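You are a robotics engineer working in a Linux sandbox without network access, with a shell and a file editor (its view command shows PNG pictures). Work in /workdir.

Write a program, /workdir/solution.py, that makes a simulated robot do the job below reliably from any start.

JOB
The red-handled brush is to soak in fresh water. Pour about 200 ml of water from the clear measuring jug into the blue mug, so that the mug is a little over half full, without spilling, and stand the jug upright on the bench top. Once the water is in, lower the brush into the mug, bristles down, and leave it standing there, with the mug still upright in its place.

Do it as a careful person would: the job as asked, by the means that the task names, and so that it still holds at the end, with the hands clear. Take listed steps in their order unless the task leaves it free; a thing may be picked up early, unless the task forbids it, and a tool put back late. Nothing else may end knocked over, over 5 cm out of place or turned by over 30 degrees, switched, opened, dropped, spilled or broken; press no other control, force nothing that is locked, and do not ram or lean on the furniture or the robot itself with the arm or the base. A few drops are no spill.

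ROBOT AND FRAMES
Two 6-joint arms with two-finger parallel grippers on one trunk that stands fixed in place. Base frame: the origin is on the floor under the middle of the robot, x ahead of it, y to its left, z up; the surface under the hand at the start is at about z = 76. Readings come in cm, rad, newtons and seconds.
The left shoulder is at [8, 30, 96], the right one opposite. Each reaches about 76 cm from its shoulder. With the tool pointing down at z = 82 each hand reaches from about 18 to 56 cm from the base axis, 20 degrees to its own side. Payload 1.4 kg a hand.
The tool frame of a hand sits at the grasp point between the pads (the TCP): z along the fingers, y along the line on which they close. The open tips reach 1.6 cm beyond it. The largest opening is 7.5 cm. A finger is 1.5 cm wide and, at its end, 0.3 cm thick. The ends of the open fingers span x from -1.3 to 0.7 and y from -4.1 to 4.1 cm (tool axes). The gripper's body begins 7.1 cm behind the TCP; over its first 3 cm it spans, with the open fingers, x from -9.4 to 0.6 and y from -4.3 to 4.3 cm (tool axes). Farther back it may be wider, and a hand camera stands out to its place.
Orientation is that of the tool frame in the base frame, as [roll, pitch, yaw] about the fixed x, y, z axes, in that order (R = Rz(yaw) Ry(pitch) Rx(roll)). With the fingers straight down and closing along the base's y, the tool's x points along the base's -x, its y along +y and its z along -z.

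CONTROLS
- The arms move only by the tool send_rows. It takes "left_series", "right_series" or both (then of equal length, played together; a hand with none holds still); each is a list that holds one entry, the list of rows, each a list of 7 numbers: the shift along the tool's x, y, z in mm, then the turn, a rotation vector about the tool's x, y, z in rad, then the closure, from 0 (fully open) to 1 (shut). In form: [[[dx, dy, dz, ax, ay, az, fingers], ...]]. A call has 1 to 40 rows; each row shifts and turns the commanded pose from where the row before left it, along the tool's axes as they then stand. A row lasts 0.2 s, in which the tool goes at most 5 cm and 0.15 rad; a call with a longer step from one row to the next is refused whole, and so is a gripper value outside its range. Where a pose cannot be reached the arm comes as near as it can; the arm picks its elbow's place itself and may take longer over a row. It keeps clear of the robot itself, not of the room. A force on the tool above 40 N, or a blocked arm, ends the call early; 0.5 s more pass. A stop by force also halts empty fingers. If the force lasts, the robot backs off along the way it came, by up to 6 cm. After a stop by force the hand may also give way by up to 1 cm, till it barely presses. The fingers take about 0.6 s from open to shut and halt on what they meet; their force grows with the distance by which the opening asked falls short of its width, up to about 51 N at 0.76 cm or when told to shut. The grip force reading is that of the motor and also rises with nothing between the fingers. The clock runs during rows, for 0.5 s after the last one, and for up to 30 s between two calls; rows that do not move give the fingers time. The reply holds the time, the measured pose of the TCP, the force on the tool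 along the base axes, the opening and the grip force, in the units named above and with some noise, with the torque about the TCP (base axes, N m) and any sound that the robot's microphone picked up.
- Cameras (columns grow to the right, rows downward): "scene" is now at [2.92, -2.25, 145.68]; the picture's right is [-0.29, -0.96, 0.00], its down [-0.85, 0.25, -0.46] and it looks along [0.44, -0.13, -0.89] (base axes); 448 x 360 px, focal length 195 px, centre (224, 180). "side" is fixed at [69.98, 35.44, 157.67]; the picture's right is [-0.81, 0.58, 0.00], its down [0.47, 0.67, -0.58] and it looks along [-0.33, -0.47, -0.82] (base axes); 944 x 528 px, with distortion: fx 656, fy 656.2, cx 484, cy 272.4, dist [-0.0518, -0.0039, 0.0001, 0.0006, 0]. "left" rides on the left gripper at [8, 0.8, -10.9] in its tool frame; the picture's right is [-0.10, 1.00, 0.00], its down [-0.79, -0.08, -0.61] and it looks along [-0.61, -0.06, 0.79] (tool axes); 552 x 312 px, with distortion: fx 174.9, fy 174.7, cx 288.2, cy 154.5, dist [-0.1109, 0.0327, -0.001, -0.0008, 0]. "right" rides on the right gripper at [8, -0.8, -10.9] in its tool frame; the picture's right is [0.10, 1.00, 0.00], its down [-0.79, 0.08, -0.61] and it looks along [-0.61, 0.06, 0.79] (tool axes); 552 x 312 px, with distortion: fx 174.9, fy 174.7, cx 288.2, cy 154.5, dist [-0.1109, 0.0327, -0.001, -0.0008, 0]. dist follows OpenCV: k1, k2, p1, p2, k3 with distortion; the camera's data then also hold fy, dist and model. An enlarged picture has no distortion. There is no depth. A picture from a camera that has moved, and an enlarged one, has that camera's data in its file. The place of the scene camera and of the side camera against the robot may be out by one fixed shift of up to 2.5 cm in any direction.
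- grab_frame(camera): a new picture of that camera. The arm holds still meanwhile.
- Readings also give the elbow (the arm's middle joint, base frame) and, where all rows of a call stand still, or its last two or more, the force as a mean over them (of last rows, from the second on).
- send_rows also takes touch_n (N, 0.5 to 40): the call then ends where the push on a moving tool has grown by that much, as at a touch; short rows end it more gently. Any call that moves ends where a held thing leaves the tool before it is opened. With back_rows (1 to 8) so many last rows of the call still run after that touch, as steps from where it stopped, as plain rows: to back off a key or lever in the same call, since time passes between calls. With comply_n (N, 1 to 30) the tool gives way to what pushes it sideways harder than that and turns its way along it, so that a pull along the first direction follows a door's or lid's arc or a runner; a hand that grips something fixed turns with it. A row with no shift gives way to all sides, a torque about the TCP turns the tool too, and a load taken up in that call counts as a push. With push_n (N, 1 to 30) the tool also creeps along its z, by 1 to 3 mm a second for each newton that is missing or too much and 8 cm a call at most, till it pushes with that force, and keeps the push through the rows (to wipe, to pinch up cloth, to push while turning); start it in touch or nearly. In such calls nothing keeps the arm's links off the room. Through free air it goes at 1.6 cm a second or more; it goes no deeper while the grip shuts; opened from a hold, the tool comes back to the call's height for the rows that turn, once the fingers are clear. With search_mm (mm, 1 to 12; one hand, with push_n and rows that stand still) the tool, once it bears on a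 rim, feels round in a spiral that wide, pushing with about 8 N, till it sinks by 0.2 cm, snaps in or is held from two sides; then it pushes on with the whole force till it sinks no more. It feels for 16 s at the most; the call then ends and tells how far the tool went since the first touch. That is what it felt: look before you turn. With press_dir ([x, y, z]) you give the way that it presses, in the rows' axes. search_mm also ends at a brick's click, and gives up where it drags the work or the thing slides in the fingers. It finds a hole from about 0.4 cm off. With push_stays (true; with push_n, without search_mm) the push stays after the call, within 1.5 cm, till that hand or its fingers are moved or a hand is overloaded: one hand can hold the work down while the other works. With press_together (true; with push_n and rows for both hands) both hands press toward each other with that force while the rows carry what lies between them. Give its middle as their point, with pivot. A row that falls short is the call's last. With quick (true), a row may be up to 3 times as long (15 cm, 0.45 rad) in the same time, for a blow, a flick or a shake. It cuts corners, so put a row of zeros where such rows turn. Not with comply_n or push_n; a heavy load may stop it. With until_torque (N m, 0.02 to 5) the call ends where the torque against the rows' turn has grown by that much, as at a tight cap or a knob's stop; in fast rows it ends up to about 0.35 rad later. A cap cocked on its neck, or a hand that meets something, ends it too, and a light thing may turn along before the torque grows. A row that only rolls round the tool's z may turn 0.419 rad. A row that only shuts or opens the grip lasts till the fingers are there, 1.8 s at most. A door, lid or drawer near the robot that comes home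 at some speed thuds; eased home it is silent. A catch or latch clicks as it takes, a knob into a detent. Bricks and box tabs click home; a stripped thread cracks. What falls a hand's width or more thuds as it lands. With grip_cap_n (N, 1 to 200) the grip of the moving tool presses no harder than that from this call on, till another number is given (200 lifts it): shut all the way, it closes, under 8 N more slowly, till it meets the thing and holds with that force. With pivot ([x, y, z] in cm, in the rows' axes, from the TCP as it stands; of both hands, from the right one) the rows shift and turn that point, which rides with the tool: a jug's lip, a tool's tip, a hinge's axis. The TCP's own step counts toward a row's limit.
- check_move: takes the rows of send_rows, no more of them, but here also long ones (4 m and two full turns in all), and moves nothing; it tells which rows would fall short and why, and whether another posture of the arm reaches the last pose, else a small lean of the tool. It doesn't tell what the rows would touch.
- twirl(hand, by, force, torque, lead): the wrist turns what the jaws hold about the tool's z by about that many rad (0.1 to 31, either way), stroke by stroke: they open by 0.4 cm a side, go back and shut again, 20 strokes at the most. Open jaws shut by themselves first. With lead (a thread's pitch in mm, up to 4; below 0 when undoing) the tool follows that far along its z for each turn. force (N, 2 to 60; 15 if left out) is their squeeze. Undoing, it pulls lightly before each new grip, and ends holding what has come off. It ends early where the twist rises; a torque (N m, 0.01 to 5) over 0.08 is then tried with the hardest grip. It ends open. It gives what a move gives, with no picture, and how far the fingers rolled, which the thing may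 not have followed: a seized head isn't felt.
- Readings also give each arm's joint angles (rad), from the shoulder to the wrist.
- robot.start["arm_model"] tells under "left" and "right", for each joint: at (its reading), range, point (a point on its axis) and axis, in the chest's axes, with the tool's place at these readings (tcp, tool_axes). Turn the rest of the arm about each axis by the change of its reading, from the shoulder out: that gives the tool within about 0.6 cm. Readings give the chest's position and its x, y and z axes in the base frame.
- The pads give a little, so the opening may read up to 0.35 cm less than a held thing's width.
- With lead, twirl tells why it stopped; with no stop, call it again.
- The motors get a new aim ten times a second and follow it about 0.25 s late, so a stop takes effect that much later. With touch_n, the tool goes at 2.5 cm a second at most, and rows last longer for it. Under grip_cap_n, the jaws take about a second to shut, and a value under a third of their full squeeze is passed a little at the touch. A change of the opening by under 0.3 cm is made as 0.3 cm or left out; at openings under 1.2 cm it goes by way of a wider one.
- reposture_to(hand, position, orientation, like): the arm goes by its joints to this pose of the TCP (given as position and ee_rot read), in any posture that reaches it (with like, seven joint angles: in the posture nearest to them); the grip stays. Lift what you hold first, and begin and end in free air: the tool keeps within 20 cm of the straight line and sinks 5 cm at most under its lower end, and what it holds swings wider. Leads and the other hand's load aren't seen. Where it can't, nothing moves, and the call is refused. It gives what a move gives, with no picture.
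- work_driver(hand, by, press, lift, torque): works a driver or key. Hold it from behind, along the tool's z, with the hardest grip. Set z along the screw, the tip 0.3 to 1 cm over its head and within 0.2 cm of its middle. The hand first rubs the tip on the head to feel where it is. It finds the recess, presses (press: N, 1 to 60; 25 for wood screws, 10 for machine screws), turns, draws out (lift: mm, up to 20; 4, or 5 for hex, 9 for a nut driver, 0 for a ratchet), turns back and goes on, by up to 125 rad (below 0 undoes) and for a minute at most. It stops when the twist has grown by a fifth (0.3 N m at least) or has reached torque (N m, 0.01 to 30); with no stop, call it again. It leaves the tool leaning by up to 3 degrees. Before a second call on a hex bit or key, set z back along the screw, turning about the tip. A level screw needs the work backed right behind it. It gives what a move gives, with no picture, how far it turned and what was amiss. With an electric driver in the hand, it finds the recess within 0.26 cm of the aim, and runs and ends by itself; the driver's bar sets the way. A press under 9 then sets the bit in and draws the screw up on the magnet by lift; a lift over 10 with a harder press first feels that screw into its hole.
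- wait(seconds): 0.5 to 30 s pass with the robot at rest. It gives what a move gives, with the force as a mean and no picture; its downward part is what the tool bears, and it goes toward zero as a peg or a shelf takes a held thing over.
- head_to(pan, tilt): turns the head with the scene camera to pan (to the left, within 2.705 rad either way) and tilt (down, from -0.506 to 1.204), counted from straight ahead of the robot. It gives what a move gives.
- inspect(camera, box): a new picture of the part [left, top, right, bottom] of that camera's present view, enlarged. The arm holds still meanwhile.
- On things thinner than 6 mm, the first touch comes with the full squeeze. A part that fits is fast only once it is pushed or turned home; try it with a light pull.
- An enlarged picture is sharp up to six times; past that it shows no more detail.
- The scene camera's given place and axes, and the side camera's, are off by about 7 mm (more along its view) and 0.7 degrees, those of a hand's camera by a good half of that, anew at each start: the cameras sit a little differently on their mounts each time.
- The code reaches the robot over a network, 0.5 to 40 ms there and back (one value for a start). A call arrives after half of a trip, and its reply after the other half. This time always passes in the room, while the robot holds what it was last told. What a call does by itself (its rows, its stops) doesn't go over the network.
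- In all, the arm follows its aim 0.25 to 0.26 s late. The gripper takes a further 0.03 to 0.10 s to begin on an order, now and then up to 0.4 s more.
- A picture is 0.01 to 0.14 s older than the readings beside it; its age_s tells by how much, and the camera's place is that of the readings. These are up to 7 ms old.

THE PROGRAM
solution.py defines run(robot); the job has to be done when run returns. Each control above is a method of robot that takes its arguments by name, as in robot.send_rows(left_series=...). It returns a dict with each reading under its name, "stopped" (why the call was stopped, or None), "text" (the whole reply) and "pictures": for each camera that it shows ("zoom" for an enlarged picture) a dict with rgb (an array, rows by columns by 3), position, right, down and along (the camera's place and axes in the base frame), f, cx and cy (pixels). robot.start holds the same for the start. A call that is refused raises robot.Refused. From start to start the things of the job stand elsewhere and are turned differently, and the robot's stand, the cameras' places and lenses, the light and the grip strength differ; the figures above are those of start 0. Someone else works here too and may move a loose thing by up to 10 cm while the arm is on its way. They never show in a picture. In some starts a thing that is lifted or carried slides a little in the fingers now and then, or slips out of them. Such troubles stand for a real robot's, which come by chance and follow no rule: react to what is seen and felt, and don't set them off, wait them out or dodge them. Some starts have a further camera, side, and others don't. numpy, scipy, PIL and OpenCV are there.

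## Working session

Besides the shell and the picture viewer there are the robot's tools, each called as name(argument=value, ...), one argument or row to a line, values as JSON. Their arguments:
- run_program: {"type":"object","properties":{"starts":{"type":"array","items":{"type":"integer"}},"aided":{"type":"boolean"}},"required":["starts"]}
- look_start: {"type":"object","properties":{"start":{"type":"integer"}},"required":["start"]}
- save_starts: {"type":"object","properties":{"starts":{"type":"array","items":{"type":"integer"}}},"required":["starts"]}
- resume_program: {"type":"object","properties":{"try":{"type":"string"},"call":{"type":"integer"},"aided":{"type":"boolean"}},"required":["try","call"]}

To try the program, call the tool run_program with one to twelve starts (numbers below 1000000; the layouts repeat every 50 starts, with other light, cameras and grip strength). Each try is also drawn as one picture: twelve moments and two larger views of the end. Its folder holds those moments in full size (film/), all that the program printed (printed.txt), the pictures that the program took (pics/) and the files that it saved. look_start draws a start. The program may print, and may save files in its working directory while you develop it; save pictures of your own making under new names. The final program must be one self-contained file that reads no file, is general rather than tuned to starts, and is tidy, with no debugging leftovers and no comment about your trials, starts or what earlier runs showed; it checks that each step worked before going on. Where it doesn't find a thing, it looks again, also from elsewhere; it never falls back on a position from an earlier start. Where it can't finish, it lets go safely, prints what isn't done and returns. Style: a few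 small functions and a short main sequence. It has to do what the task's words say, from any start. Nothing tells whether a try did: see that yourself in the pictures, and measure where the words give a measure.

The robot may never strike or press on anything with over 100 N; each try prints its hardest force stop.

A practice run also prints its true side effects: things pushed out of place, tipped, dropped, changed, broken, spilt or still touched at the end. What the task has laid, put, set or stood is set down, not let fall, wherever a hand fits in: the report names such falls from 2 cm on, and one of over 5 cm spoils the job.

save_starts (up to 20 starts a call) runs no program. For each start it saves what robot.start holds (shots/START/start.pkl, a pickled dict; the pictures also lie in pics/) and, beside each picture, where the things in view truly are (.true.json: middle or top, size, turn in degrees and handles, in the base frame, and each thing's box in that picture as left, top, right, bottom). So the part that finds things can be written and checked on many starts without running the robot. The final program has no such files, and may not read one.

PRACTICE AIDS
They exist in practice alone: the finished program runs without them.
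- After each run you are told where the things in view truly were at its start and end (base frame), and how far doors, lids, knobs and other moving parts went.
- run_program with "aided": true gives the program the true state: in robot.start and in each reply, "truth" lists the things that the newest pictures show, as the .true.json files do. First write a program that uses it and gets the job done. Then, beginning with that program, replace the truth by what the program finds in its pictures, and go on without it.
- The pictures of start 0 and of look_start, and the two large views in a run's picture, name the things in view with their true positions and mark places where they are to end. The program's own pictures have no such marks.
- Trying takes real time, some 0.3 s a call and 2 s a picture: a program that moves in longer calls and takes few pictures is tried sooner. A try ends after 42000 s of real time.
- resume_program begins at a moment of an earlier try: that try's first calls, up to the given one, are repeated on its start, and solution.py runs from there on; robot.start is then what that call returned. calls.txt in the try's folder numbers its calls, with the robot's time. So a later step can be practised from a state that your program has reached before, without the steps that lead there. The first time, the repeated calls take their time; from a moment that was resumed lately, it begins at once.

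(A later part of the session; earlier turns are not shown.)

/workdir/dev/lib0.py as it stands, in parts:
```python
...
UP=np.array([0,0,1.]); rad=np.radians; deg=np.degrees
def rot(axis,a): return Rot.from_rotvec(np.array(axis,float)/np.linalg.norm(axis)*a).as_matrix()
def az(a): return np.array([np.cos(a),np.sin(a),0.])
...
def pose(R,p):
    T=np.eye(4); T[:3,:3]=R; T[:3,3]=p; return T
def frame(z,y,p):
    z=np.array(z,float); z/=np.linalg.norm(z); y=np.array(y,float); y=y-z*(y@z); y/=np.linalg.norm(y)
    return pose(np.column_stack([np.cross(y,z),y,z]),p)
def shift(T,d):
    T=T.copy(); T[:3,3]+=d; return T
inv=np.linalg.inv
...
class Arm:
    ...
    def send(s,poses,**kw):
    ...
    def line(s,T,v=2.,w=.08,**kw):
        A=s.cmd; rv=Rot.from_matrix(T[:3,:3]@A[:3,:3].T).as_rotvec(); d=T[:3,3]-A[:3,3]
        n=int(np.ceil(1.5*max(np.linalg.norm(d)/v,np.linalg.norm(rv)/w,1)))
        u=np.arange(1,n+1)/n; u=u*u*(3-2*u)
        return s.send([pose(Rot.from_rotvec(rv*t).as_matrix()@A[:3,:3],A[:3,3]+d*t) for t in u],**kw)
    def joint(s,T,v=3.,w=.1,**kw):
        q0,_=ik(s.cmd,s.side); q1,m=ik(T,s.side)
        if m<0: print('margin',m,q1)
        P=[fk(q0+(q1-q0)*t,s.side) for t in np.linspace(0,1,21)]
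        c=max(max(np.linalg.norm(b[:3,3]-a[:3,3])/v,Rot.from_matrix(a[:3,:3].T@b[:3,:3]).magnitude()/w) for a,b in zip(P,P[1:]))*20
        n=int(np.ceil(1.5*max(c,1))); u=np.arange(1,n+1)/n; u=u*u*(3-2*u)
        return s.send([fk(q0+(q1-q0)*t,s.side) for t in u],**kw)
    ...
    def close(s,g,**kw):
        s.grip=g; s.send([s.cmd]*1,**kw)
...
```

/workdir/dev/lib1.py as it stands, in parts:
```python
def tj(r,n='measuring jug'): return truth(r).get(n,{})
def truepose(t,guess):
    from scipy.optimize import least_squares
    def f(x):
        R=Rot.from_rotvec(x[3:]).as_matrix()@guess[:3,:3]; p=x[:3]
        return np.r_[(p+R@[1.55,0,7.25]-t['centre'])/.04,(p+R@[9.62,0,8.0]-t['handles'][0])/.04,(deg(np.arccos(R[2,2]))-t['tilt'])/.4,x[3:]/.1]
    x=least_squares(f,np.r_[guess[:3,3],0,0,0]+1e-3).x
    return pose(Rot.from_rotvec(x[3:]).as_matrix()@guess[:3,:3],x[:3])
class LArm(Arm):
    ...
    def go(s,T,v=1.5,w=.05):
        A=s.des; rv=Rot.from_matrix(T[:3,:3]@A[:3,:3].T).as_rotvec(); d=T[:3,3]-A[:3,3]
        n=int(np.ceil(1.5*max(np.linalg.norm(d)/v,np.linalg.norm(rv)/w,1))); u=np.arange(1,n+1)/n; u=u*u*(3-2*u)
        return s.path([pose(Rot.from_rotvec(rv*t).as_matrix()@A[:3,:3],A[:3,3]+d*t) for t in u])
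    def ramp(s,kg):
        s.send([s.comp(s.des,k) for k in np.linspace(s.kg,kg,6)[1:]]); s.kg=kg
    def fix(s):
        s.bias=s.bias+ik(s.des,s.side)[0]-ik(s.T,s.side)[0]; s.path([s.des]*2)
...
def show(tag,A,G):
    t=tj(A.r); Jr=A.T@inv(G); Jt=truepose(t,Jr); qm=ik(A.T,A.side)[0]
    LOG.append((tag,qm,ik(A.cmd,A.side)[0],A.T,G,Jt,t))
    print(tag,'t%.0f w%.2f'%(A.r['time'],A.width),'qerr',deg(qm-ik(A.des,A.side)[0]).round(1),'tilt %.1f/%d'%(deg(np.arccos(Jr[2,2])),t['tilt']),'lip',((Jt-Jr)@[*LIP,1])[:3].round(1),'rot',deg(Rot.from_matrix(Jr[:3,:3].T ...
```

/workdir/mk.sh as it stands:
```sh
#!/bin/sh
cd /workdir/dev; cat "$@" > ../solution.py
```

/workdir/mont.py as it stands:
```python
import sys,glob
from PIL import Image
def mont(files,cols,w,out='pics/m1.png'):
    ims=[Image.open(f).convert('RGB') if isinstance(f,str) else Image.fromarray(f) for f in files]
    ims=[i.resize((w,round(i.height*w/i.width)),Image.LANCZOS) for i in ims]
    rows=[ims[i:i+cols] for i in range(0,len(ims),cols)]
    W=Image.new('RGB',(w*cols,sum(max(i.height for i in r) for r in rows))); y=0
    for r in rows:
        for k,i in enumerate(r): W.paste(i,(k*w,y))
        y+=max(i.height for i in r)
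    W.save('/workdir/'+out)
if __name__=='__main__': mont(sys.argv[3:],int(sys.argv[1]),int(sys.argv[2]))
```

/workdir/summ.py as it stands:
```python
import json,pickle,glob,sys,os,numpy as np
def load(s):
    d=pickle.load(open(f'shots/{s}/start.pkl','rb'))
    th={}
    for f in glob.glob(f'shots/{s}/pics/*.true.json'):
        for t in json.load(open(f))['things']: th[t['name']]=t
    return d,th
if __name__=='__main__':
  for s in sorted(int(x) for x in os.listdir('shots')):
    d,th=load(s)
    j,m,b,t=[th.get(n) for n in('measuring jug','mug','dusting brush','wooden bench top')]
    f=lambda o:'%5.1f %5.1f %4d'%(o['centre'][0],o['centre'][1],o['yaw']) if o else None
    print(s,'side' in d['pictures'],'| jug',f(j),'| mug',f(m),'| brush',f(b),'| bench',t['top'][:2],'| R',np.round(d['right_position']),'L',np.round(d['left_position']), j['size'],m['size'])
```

View /workdir/pics/m1.png

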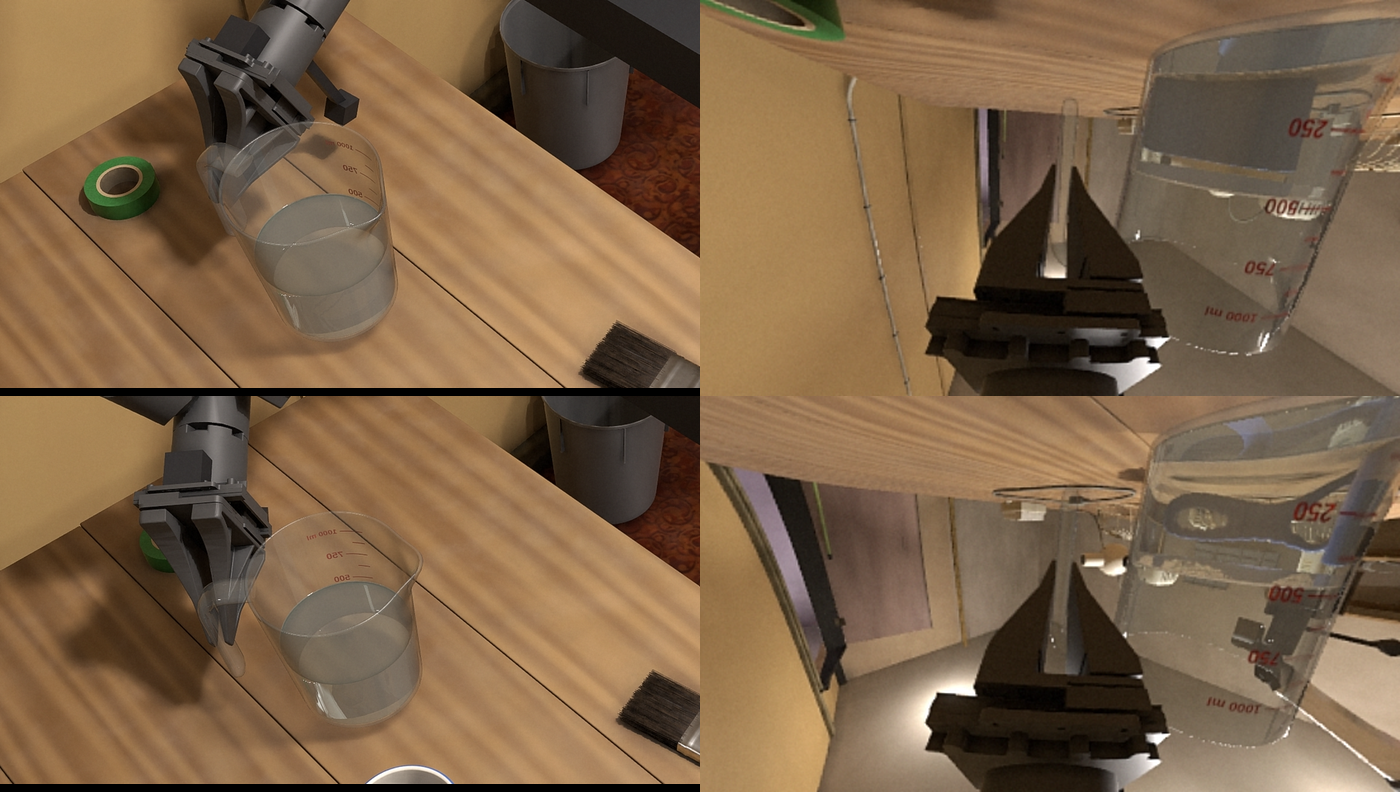

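```bash
cd /workdir; cat > dev/e6.py <<'E'
def sidegrip(gam,deep,z):
    d=np.array([0,np.cos(gam),-np.sin(gam)])
    return frame(d,[-1,0,0],np.array([9.62,0,z])+deep*d)
def jpose(r):
    j=tj(r); y=rad(j['yaw']); return pose(rot(UP,y),np.array([*j['centre'][:2],76])-1.55*az(y))
def run(robot):
    s=robot.start; sd=s['pictures']['side']
    R=LArm(robot,'right'); R.line(shift(R.cmd,[0,0,8]))
    R.des=R.cmd; first=True
    y0=tj(R.r)['yaw']
    cases={-76:((10,9.5),(15,8.5),(20,7.5)),-70:((20,8.5),(25,7.5),(30,7)),-69:((5,10),(12,9),(20,9.5))}[y0]
    for gam,z in cases:
        J=jpose(R.r); G=sidegrip(rad(gam),-1.5,z); R.bias=R.bias*0
        op=1-3./7.5
        pre=shift(J@G,-3*(J@G)[:3,2]); R.grip=op
        if first: R.joint(shift(pre,[-3,0,10])); first=False
        R.joint(pre); R.des=pre; R.fix(); R.go(J@G); R.fix()
        for deep in np.arange(-1.1,3,.4):
            R.go(J@sidegrip(rad(gam),deep,z))
            J2=jpose(R.r); mv=np.linalg.norm((J2-J)@[9.62,0,8,1])
            if mv>.25: break
        Gm=inv(J2)@R.T; d=Gm[:3,2]; dd=Gm[1,3]/d[1]
        print('--- gam',gam,'z',z,'deep cmd %.1f moved %.2f'%(deep,mv),'meas deep %.2f z %.2f'%(dd,Gm[2,3]-dd*d[2]))
        R.close(1,grip_cap_n=200); J=jpose(R.r); G=inv(J)@R.T; R.des=R.T; R.com=(inv(G)@[-.5,0,4.5,1])[:3]
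        R.bias=R.bias*0; R.ramp(.62); R.go(shift(J@G,[0,0,2])); show('lifted',R,G)
        for cap in (45,38,32,27,22,18,14):
            if R.width<.1: break
            R.send([R.cmd]*8,grip_cap_n=cap); Jr=R.T@inv(G); Jt=truepose(tj(R.r),Jr)
            e=deg(Rot.from_matrix(Jr[:3,:3].T@Jt[:3,:3]).as_rotvec())
            print(cap,'F',R.r['right_finger_force'],'w',R.width,'rot',e.round(0),'dz %.1f'%(Jt-Jr)[2,3])
            if abs(e[1])>4: break
        R.des=R.T; R.go(J@G); R.bias=R.bias*0; R.ramp(0); R.close(op,grip_cap_n=200); R.go(pre)
E
./mk.sh lib0.py plan0.py lib1.py e6.py
```

```text
(no output)
```

run_program(
  starts=[16,49,29],
  aided=true,
)

```text
start 16: the program ran to its end; ended at 106 s after 74 calls; force stops 0; side effects: none; picture: runs/011_start16/film.png
truly, at the start (base frame, cm): measuring jug middle [51.6, -22.8, 83.2], turned -76.0 degrees; mug middle [62.9, -1.4, 80.7], turned 151.0 degrees; wooden bench top top [73.0, 25.0, 76.0], turned -90.0 degrees; dusting brush middle [39.6, 9.2, 76.8], turned -79.0 degrees; insulating tape middle [59.0, -45.0, 76.9], turned -90.0 degrees; right bench drawer middle [50.4, -11.0, 63.6], slid to 0.0 (shut 0.0, open 34.0); left bench drawer middle [50.4, 61.0, 63.6], slid to 0.0 (shut 0.0, open 34.0); swing knob middle [76.5, 51.5, 95.5], slid to 0.0 (shut 0.0, open 0.8); white fan head middle [80.5, 44.0, 92.0], turned -152.0 degrees; white guard nut middle [80.5, 44.0, 84.6], turned -152.0 degrees; rear fan guard middle [80.5, 44.0, 80.9], turned -152.0 degrees; motor shaft middle [80.5, 44.0, 80.6], turned to 0.0 degrees (shut 0.0, open 360.0); black speed dial middle [84.0, 26.5, 91.8], turned to 0.0 degrees (shut 0.0, open 135.0)
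truly, at the end (base frame, cm): measuring jug middle [52.3, -23.2, 83.2], turned -65.0 degrees; mug middle [62.9, -1.4, 80.7], turned 151.0 degrees; wooden bench top top [73.0, 25.0, 76.0], turned -90.0 degrees; dusting brush middle [39.6, 9.2, 76.8], turned -79.0 degrees; insulating tape middle [59.0, -45.0, 76.9], turned -90.0 degrees; right bench drawer middle [50.4, -11.0, 63.6], slid to 0.0 (shut 0.0, open 34.0); left bench drawer middle [50.4, 61.0, 63.6], slid to 0.0 (shut 0.0, open 34.0); swing knob middle [76.5, 51.5, 95.5], slid to 0.0 (shut 0.0, open 0.8); white fan head middle [80.5, 44.0, 92.0], turned -152.0 degrees; rear fan guard middle [80.5, 44.0, 80.9], turned -152.0 degrees; black speed dial middle [84.0, 26.5, 91.8], turned to 0.0 degrees (shut 0.0, open 135.0)
truly, parts that move: right bench drawer slides from 0 (shut) to 340 (open) mm: 0 at the start, 0 to 0 on the way, 0 at the end; left bench drawer slides from 0 (shut) to 340 (open) mm: 0 at the start, 0 to 0 on the way, 0 at the end; swing knob slides from 0 (shut) to 8 (open) mm: 0 at the start, 0 to 0 on the way, 0 at the end; motor shaft turns from 0 (shut) to 360 (open) degrees: 0 at the start, 0 to 0 on the way, 0 at the end; black speed dial turns from 0 (shut) to 135 (open) degrees: 0 at the start, 0 to 0 on the way, 0 at the end
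--- gam 10 z 9.5 deep cmd 0.9 moved 0.61 meas deep 0.00 z 8.98
lifted t20 w0.97 qerr [ 0.   0.9 -0.2 -0.1  0.   0.3] tilt 0.7/1 lip [ 0.1  0.1 -0.3] rot [-0. -0. -1.] Fz -11.1 {}
45 F 56.4 w 0.97 rot [-0. -0. -1.] dz -0.3
38 F 35.3 w 0.99 rot [-0. -0. -1.] dz -0.3
32 F 33.6 w 0.99 rot [-0. -0.  0.] dz -0.3
27 F 28.0 w 0.99 rot [-0. -0.  0.] dz -0.3
22 F 22.6 w 0.99 rot [-0. -0.  0.] dz -0.3
18 F 17.1 w 0.99 rot [-0. -1. -0.] dz -0.4
14 F 16.8 w 0.99 rot [-0. -1. -0.] dz -0.4
--- gam 15 z 8.5 deep cmd 0.9 moved 0.46 meas deep 0.27 z 8.12
lifted t53 w0.97 qerr [ 0.   0.9 -0.1  0.3  0.1  0.4] tilt 1.3/2 lip [ 0.   0.  -0.4] rot [-1. -1. -0.] Fz -13.1 {}
45 F 56.1 w 0.97 rot [-1. -1. -0.] dz -0.3
38 F 34.5 w 0.97 rot [-1. -1.  0.] dz -0.3
32 F 34.4 w 0.97 rot [-1. -1. -0.] dz -0.4
27 F 28.3 w 0.99 rot [-1. -1. -0.] dz -0.4
22 F 22.7 w 0.99 rot [-1. -1.  0.] dz -0.4
18 F 17.6 w 0.99 rot [-1. -1.  0.] dz -0.4
14 F 17.1 w 0.99 rot [-1. -1. -0.] dz -0.4
--- gam 20 z 7.5 deep cmd 0.9 moved 0.69 meas deep 0.15 z 7.38
lifted t86 w0.97 qerr [-0.1  0.9  0.1 -0.1  0.2  0.3] tilt 1.2/1 lip [-0.1 -0.  -0.3] rot [1. 0. 0.] Fz -10.1 {}
45 F 56.0 w 0.97 rot [-0. -1.  0.] dz -0.3
38 F 34.1 w 0.97 rot [-0. -1. -0.] dz -0.3
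32 F 34.5 w 0.97 rot [-0. -1. -0.] dz -0.3
27 F 28.2 w 0.99 rot [-0. -1. -1.] dz -0.5
22 F 22.9 w 0.99 rot [-1. -2. -2.] dz -0.6
18 F 17.4 w 0.99 rot [-1. -2. -2.] dz -0.6
14 F 17.0 w 0.99 rot [-1. -2. -2.] dz -0.6

start 49: the program ran to its end; ended at 82 s after 59 calls; force stops 0; side effects: none; picture: runs/011_start49/film.png
truly, at the start (base frame, cm): measuring jug middle [53.5, -20.3, 83.2], turned -70.0 degrees; mug middle [60.2, -1.8, 80.7], turned 104.0 degrees; wooden bench top top [68.0, 25.0, 76.0], turned -90.0 degrees; dusting brush middle [35.9, 12.0, 76.8], turned -113.0 degrees; insulating tape middle [54.0, -45.0, 76.9], turned -90.0 degrees; right bench drawer middle [45.4, -11.0, 63.6], slid to 0.0 (shut 0.0, open 34.0); white fan head middle [75.5, 44.0, 92.0], turned -152.0 degrees; white guard nut middle [75.5, 44.0, 84.6], turned -152.0 degrees; rear fan guard middle [75.5, 44.0, 80.9], turned -152.0 degrees; swing knob middle [71.5, 51.5, 95.5], slid to 0.0 (shut 0.0, open 0.8); motor shaft middle [75.5, 44.0, 80.6], turned to 0.0 degrees (shut 0.0, open 360.0); black speed dial middle [79.0, 26.5, 91.8], turned to 0.0 degrees (shut 0.0, open 135.0); left bench drawer middle [45.4, 61.0, 63.6], slid to 0.0 (shut 0.0, open 34.0); neck bracket middle [79.6, 36.3, 91.7], turned to -0.0 degrees (shut 0.0, open 35.0); round fan neck middle [82.3, 31.1, 91.8], turned -152.0 degrees; grey motor lead middle [81.0, 33.7, 100.9]
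truly, at the end (base frame, cm): measuring jug middle [55.0, -20.5, 83.2], turned -52.0 degrees; mug middle [60.2, -1.8, 80.7], turned 104.0 degrees; wooden bench top top [68.0, 25.0, 76.0], turned -90.0 degrees; dusting brush middle [35.9, 12.0, 76.8], turned -113.0 degrees; insulating tape middle [54.0, -45.0, 76.9], turned -90.0 degrees; right bench drawer middle [45.4, -11.0, 63.6], slid to 0.0 (shut 0.0, open 34.0); white fan head middle [75.5, 44.0, 92.0], turned -152.0 degrees; rear fan guard middle [75.5, 44.0, 80.9], turned -152.0 degrees; swing knob middle [71.5, 51.5, 95.5], slid to 0.0 (shut 0.0, open 0.8); black speed dial middle [79.0, 26.5, 91.8], turned to 0.0 degrees (shut 0.0, open 135.0); left bench drawer middle [45.4, 61.0, 63.6], slid to 0.0 (shut 0.0, open 34.0); neck bracket middle [79.6, 36.3, 91.7], turned to -0.0 degrees (shut 0.0, open 35.0); round fan neck middle [82.3, 31.1, 91.8], turned -152.0 degrees; grey motor lead middle [81.0, 33.7, 100.9]
truly, parts that move: right bench drawer slides from 0 (shut) to 340 (open) mm: 0 at the start, 0 to 0 on the way, 0 at the end; swing knob slides from 0 (shut) to 8 (open) mm: 0 at the start, 0 to 0 on the way, 0 at the end; motor shaft turns from 0 (shut) to 360 (open) degrees: 0 at the start, 0 to 0 on the way, 0 at the end; black speed dial turns from 0 (shut) to 135 (open) degrees: 0 at the start, 0 to 0 on the way, 0 at the end; left bench drawer slides from 0 (shut) to 340 (open) mm: 0 at the start, 0 to 0 on the way, 0 at the end; neck bracket turns from 0 (shut) to 35 (open) degrees: -0 at the start, -0 to -0 on the way, -0 at the end
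--- gam 20 z 8.5 deep cmd 0.5 moved 0.38 meas deep -0.19 z 8.11
lifted t19 w0.97 qerr [-0.2  1.1  0.2 -0.2  0.4  0.5] tilt 1.4/3 lip [-0.1  0.4 -0.7] rot [-1. -3.  0.] Fz -10.4 {}
45 F 51.9 w 0.97 rot [-1. -4.  0.] dz -0.3
38 F 31.9 w 0.99 rot [-2. -4.  0.] dz -0.4
32 F 31.9 w 0.99 rot [-1. -4.  0.] dz -0.5
--- gam 25 z 7.5 deep cmd 0.1 moved 0.61 meas deep -0.58 z 7.45
lifted t42 w0.97 qerr [-0.1  1.2  0.4 -0.4  0.4  0.8] tilt 1.9/2 lip [-0.3  0.3 -0.8] rot [ 0. -4. -0.] Fz -9.9 {}
45 F 52.2 w 0.97 rot [ 0. -3. -0.] dz -0.4
38 F 31.9 w 0.99 rot [-0. -4.  0.] dz -0.5
--- gam 30 z 7 deep cmd -0.3 moved 0.46 meas deep -1.03 z 6.80
lifted t62 w0.97 qerr [-0.1  1.1  0.5  0.1  0.5  0.4] tilt 2.1/2 lip [-0.2  0.4 -0.5] rot [-1. -3. -1.] Fz -8.9 {}
45 F 51.9 w 0.97 rot [-1. -3. -1.] dz -0.2
38 F 31.7 w 0.99 rot [ 0. -4. -1.] dz -0.2
32 F 31.6 w 0.99 rot [ 0. -4. -1.] dz -0.2
27 F 26.0 w 0.99 rot [ 0. -4. -1.] dz -0.2
22 F 21.3 w 1.01 rot [-1. -4. -0.] dz -0.3
18 F 21.1 w 1.01 rot [-1. -4. -0.] dz -0.3
14 F 17.0 w 1.08 rot [ 0. -5. -2.] dz -0.5

start 29: the program crashed; ended at 10 s after 6 calls; force stops 0; side effects: none; picture: runs/011_start29/film.png
truly, at the start (base frame, cm): measuring jug middle [49.7, -14.2, 83.2], turned -69.0 degrees; mug middle [66.1, 0.6, 80.7], turned -120.0 degrees; wooden bench top top [78.0, 30.0, 76.0], turned -90.0 degrees; dusting brush middle [58.0, 17.0, 76.8], turned -180.0 degrees; insulating tape middle [64.0, -40.0, 76.9], turned -90.0 degrees; right bench drawer middle [55.4, -6.0, 63.6], slid to 0.0 (shut 0.0, open 34.0)
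truly, at the end (base frame, cm): measuring jug middle [49.7, -14.2, 83.2], turned -69.0 degrees; mug middle [66.1, 0.6, 80.7], turned -120.0 degrees; wooden bench top top [78.0, 30.0, 76.0], turned -90.0 degrees; dusting brush middle [58.0, 17.0, 76.8], turned -180.0 degrees; insulating tape middle [64.0, -40.0, 76.9], turned -90.0 degrees; right bench drawer middle [55.4, -6.0, 63.6], slid to 0.0 (shut 0.0, open 34.0)
truly, parts that move: right bench drawer slides from 0 (shut) to 340 (open) mm: 0 at the start, 0 to 0 on the way, 0 at the end
margin -0.05638014554727211 [ 0.03  0.59  2.66 -1.59  0.33 -0.03]
STOP None ['right hand out of reach, approached as far as the arm can: row 6 (row 6: joint 4 at its end (1 is at the shoulder); short by 0.8 cm and 0.0 rad)']
STOP None ['right hand out of reach, approached as far as the arm can: row 1 (row 1: joint 4 at its end (1 is at the shoulder); short by 1.7 cm and 0.017 rad)']
STOP None ['right hand out of reach, approached as far as the arm can: row 1 (row 1: joint 4 at its end (1 is at the shoulder); short by 1.5 cm and 0.017 rad)']
Traceback (most recent call last):
  File "solution.py", line 152, in run
    R.joint(pre); R.des=pre; R.fix(); R.go(J@G); R.fix()
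                                                 ~~~~~^^
  File "solution.py", line 130, in fix
    s.bias=s.bias+ik(s.des,s.side)[0]-ik(s.T,s.side)[0]; s.path([s.des]*2)
                                                         ~~~~~~^^^^^^^^^^^
  File "solution.py", line 122, in path
    def path(s,Ts): s.des=Ts[-1]; return s.send([s.comp(T) for T in Ts])
                                         ~~~~~~^^^^^^^^^^^^^^^^^^^^^^^^^
  File "solution.py", line 49, in send
    r=s.robot.send_rows(**{s.name+'_series':[rows]},**kw); s.read(r)
Refused: row 1 steps farther than a row can; nothing moved
```

```bash
cd /workdir; python3 - <<'E'
import pickle,numpy as np,cv2
from mont import mont
ims=[]
for s in (0,4,9):
    d=pickle.load(open(f'runs/007_start{s}/data.pkl','rb'))
    p=d['measuring jug']; f=cv2.GaussianBlur(p['rgb'].astype(np.float32),(0,0),1.2)+4
    c=np.log(f[...,0]/f[...,2]); c/=np.median(c)
    ims+=[d['mid']['rgb'],p['rgb'],np.dstack([np.clip((c-.3)*280,0,255).astype(np.uint8)]*3)]
    print(d['wide']['f'],d['mid']['f'],p['f'])
mont(ims,3,448)
E
```

```text
195.4 475.2 1065.6
199.3 475.3 1139.1
218.1 475.9 997.2
```

View /workdir/pics/m1.png

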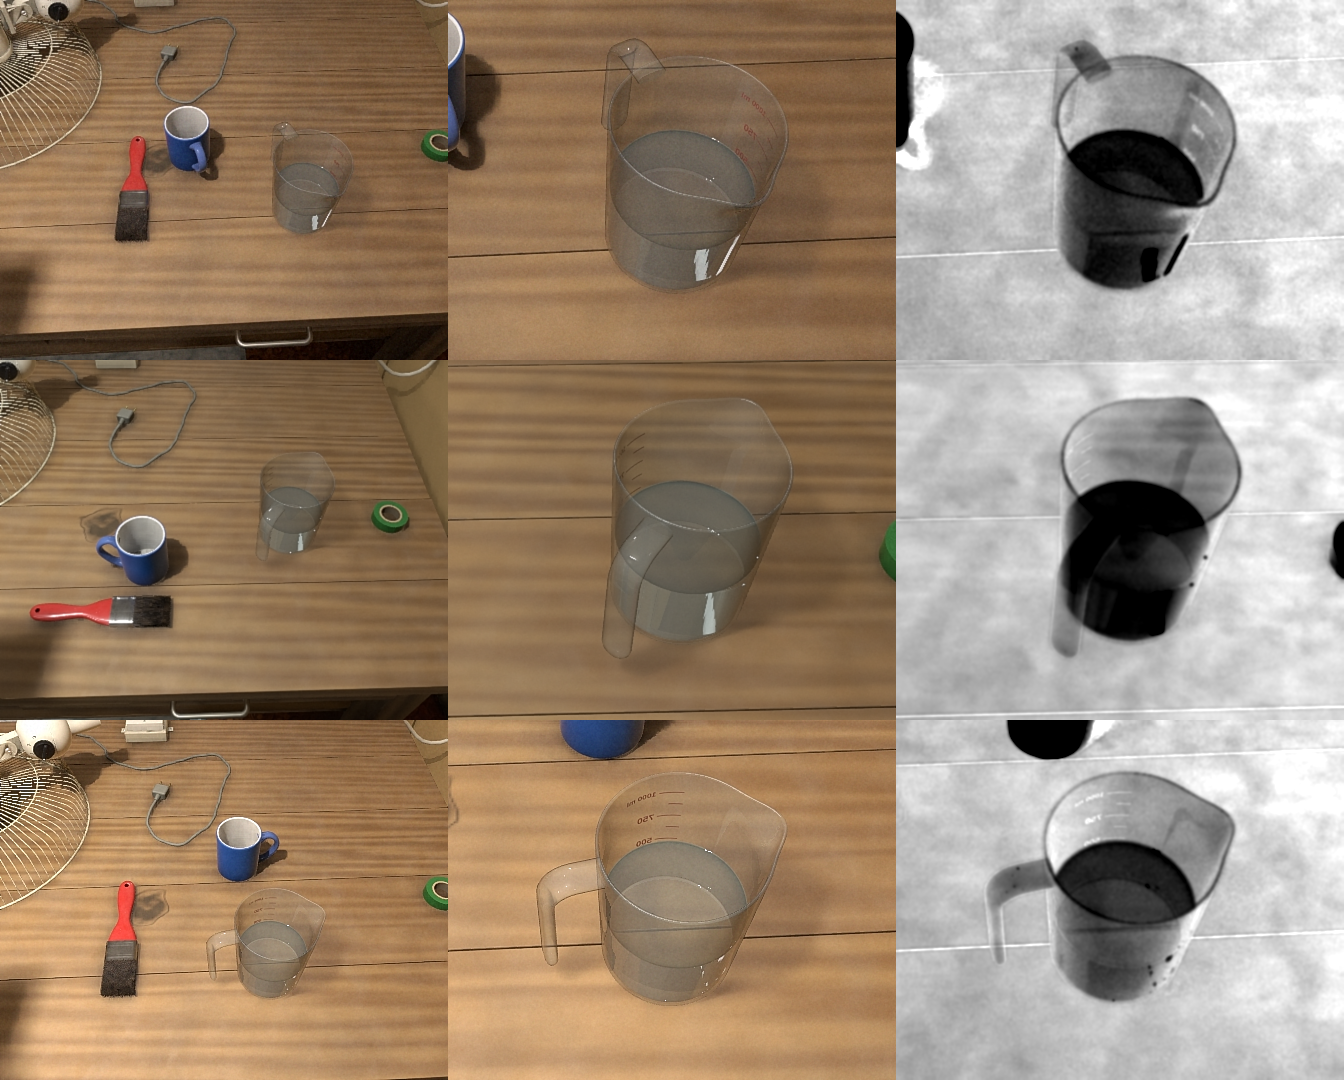

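```bash
cd /workdir; python3 mont.py 2 640 shots/24/pics/*side.png shots/24/pics/*scene.png shots/4/pics/*side.png shots/4/pics/*scene.png; python3 - <<'E'
from summ import load
import numpy as np
for s in range(50):
    d,th=load(s)
    r=np.round(d['right_position']); l=np.round(d['left_position'])
    if abs(r-[40,-30,88.5]).max()>1.5 or abs(l-[40,30,88.5]).max()>1.5: print(s,r,np.round(d['right_ee_rot'],2),l)
print(th['wooden bench top'])
E
```

```text
5 [ 31. -30.  88.] [-3.14  0.   -3.13] [40. 30. 88.]
6 [ 50. -30.  88.] [-3.14  0.    3.14] [39. 30. 89.]
7 [ 31. -30.  88.] [-3.14  0.   -3.14] [40. 30. 88.]
13 [ 50. -30.  87.] [-3.14 -0.   -3.14] [40. 30. 88.]
20 [ 31. -30.  88.] [ 3.14  0.   -3.14] [40. 30. 88.]
24 [ 28. -58.  89.] [-3.14  0.01  3.14] [40. 30. 88.]
{'name': 'wooden bench top', 'top': [68.0, 25.0, 76.0], 'size': [156.0, 86.0], 'yaw': -90.0}
```

View /workdir/pics/m1.png

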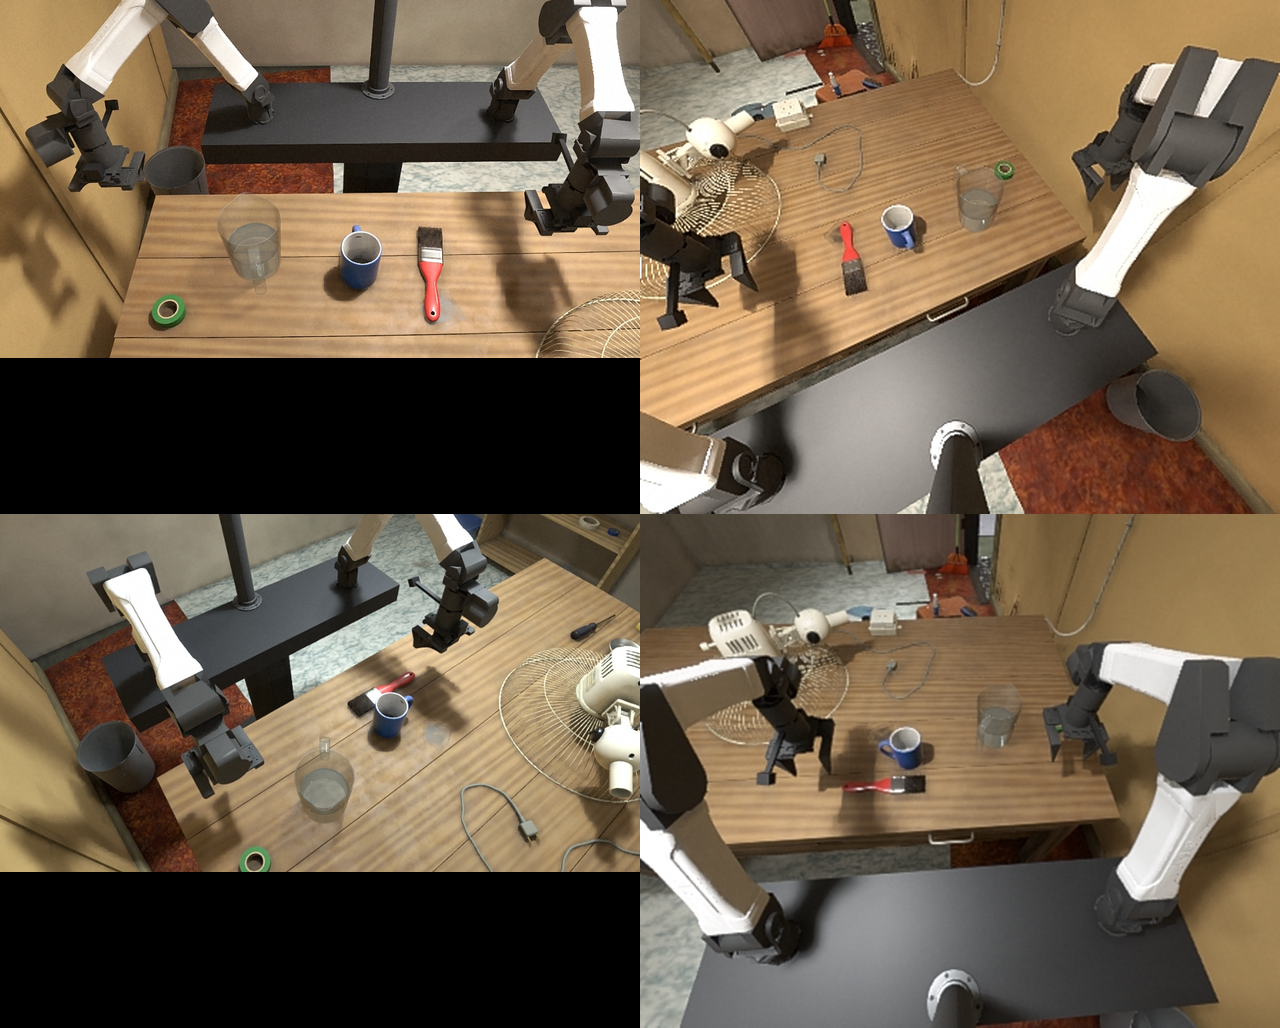

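```bash
cd /workdir; python3 - <<'E'
from summ import load
import numpy as np
for s,uv in ((24,((1240-640)*.7,398*.7)),(4,((985-640)*.7,(580-514)*.7))):
    d,th=load(s); p=d['pictures']['scene']
    r=np.array(p['along'])+(uv[0]-p['cx'])/p['f']*np.array(p['right'])+(uv[1]-p['cy'])/p['f']*np.array(p['down'])
    print(s,p['position']-r*p['position'][2]/r[2], th['wooden bench top']['top'])
print({k:type(v) for k,v in p.items()})
d,th=load(0); print(th['dusting brush'],th['mug'],th['measuring jug'])
import pickle
from mont import mont
ims=[]
for s in (0,4,7):
    d=pickle.load(open(f'runs/007_start{s}/data.pkl','rb')); ims+=[d['mug']['rgb'],d['dusting brush']['rgb']]
mont(ims[::2]+ims[1::2],3,448)
E
```

```text
24 [ -59.26699198 -121.06528836    0.        ] [68.0, 25.0, 76.0]
4 [302.02028691 -52.56753448   0.        ] [73.0, 35.0, 76.0]
{'position': <class 'numpy.ndarray'>, 'right': <class 'numpy.ndarray'>, 'down': <class 'numpy.ndarray'>, 'along': <class 'numpy.ndarray'>, 'f': <class 'float'>, 'cx': <class 'float'>, 'cy': <class 'float'>, 'age_s': <class 'float'>, 'rgb': <class 'numpy.ndarray'>}
{'name': 'dusting brush', 'centre': [53.0, 12.0, 76.8], 'size': [22.0, 5.1, 1.7], 'yaw': -180.0, 'tilt': 0, 'foot_top_z': [76.0, 77.7], 'handles': [[59.4, 12.0, 76.8]], 'box': [146, 126, 205, 192]} {'name': 'mug', 'centre': [58.1, 1.5, 80.7], 'size': [11.6, 7.8, 9.5], 'yaw': -159.0, 'tilt': 0, 'foot_top_z': [76.0, 85.5], 'handles': [[53.1, -0.4, 81.5]], 'box': [108, 195, 181, 264]} {'name': 'measuring jug', 'centre': [48.2, -16.4, 83.2], 'size': [17.3, 12.0, 14.5], 'yaw': 23.0, 'tilt': 0, 'foot_top_z': [76.0, 90.5], 'handles': [[55.7, -13.3, 84.0]], 'box': [-1335, 145, 75, 610]}
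```

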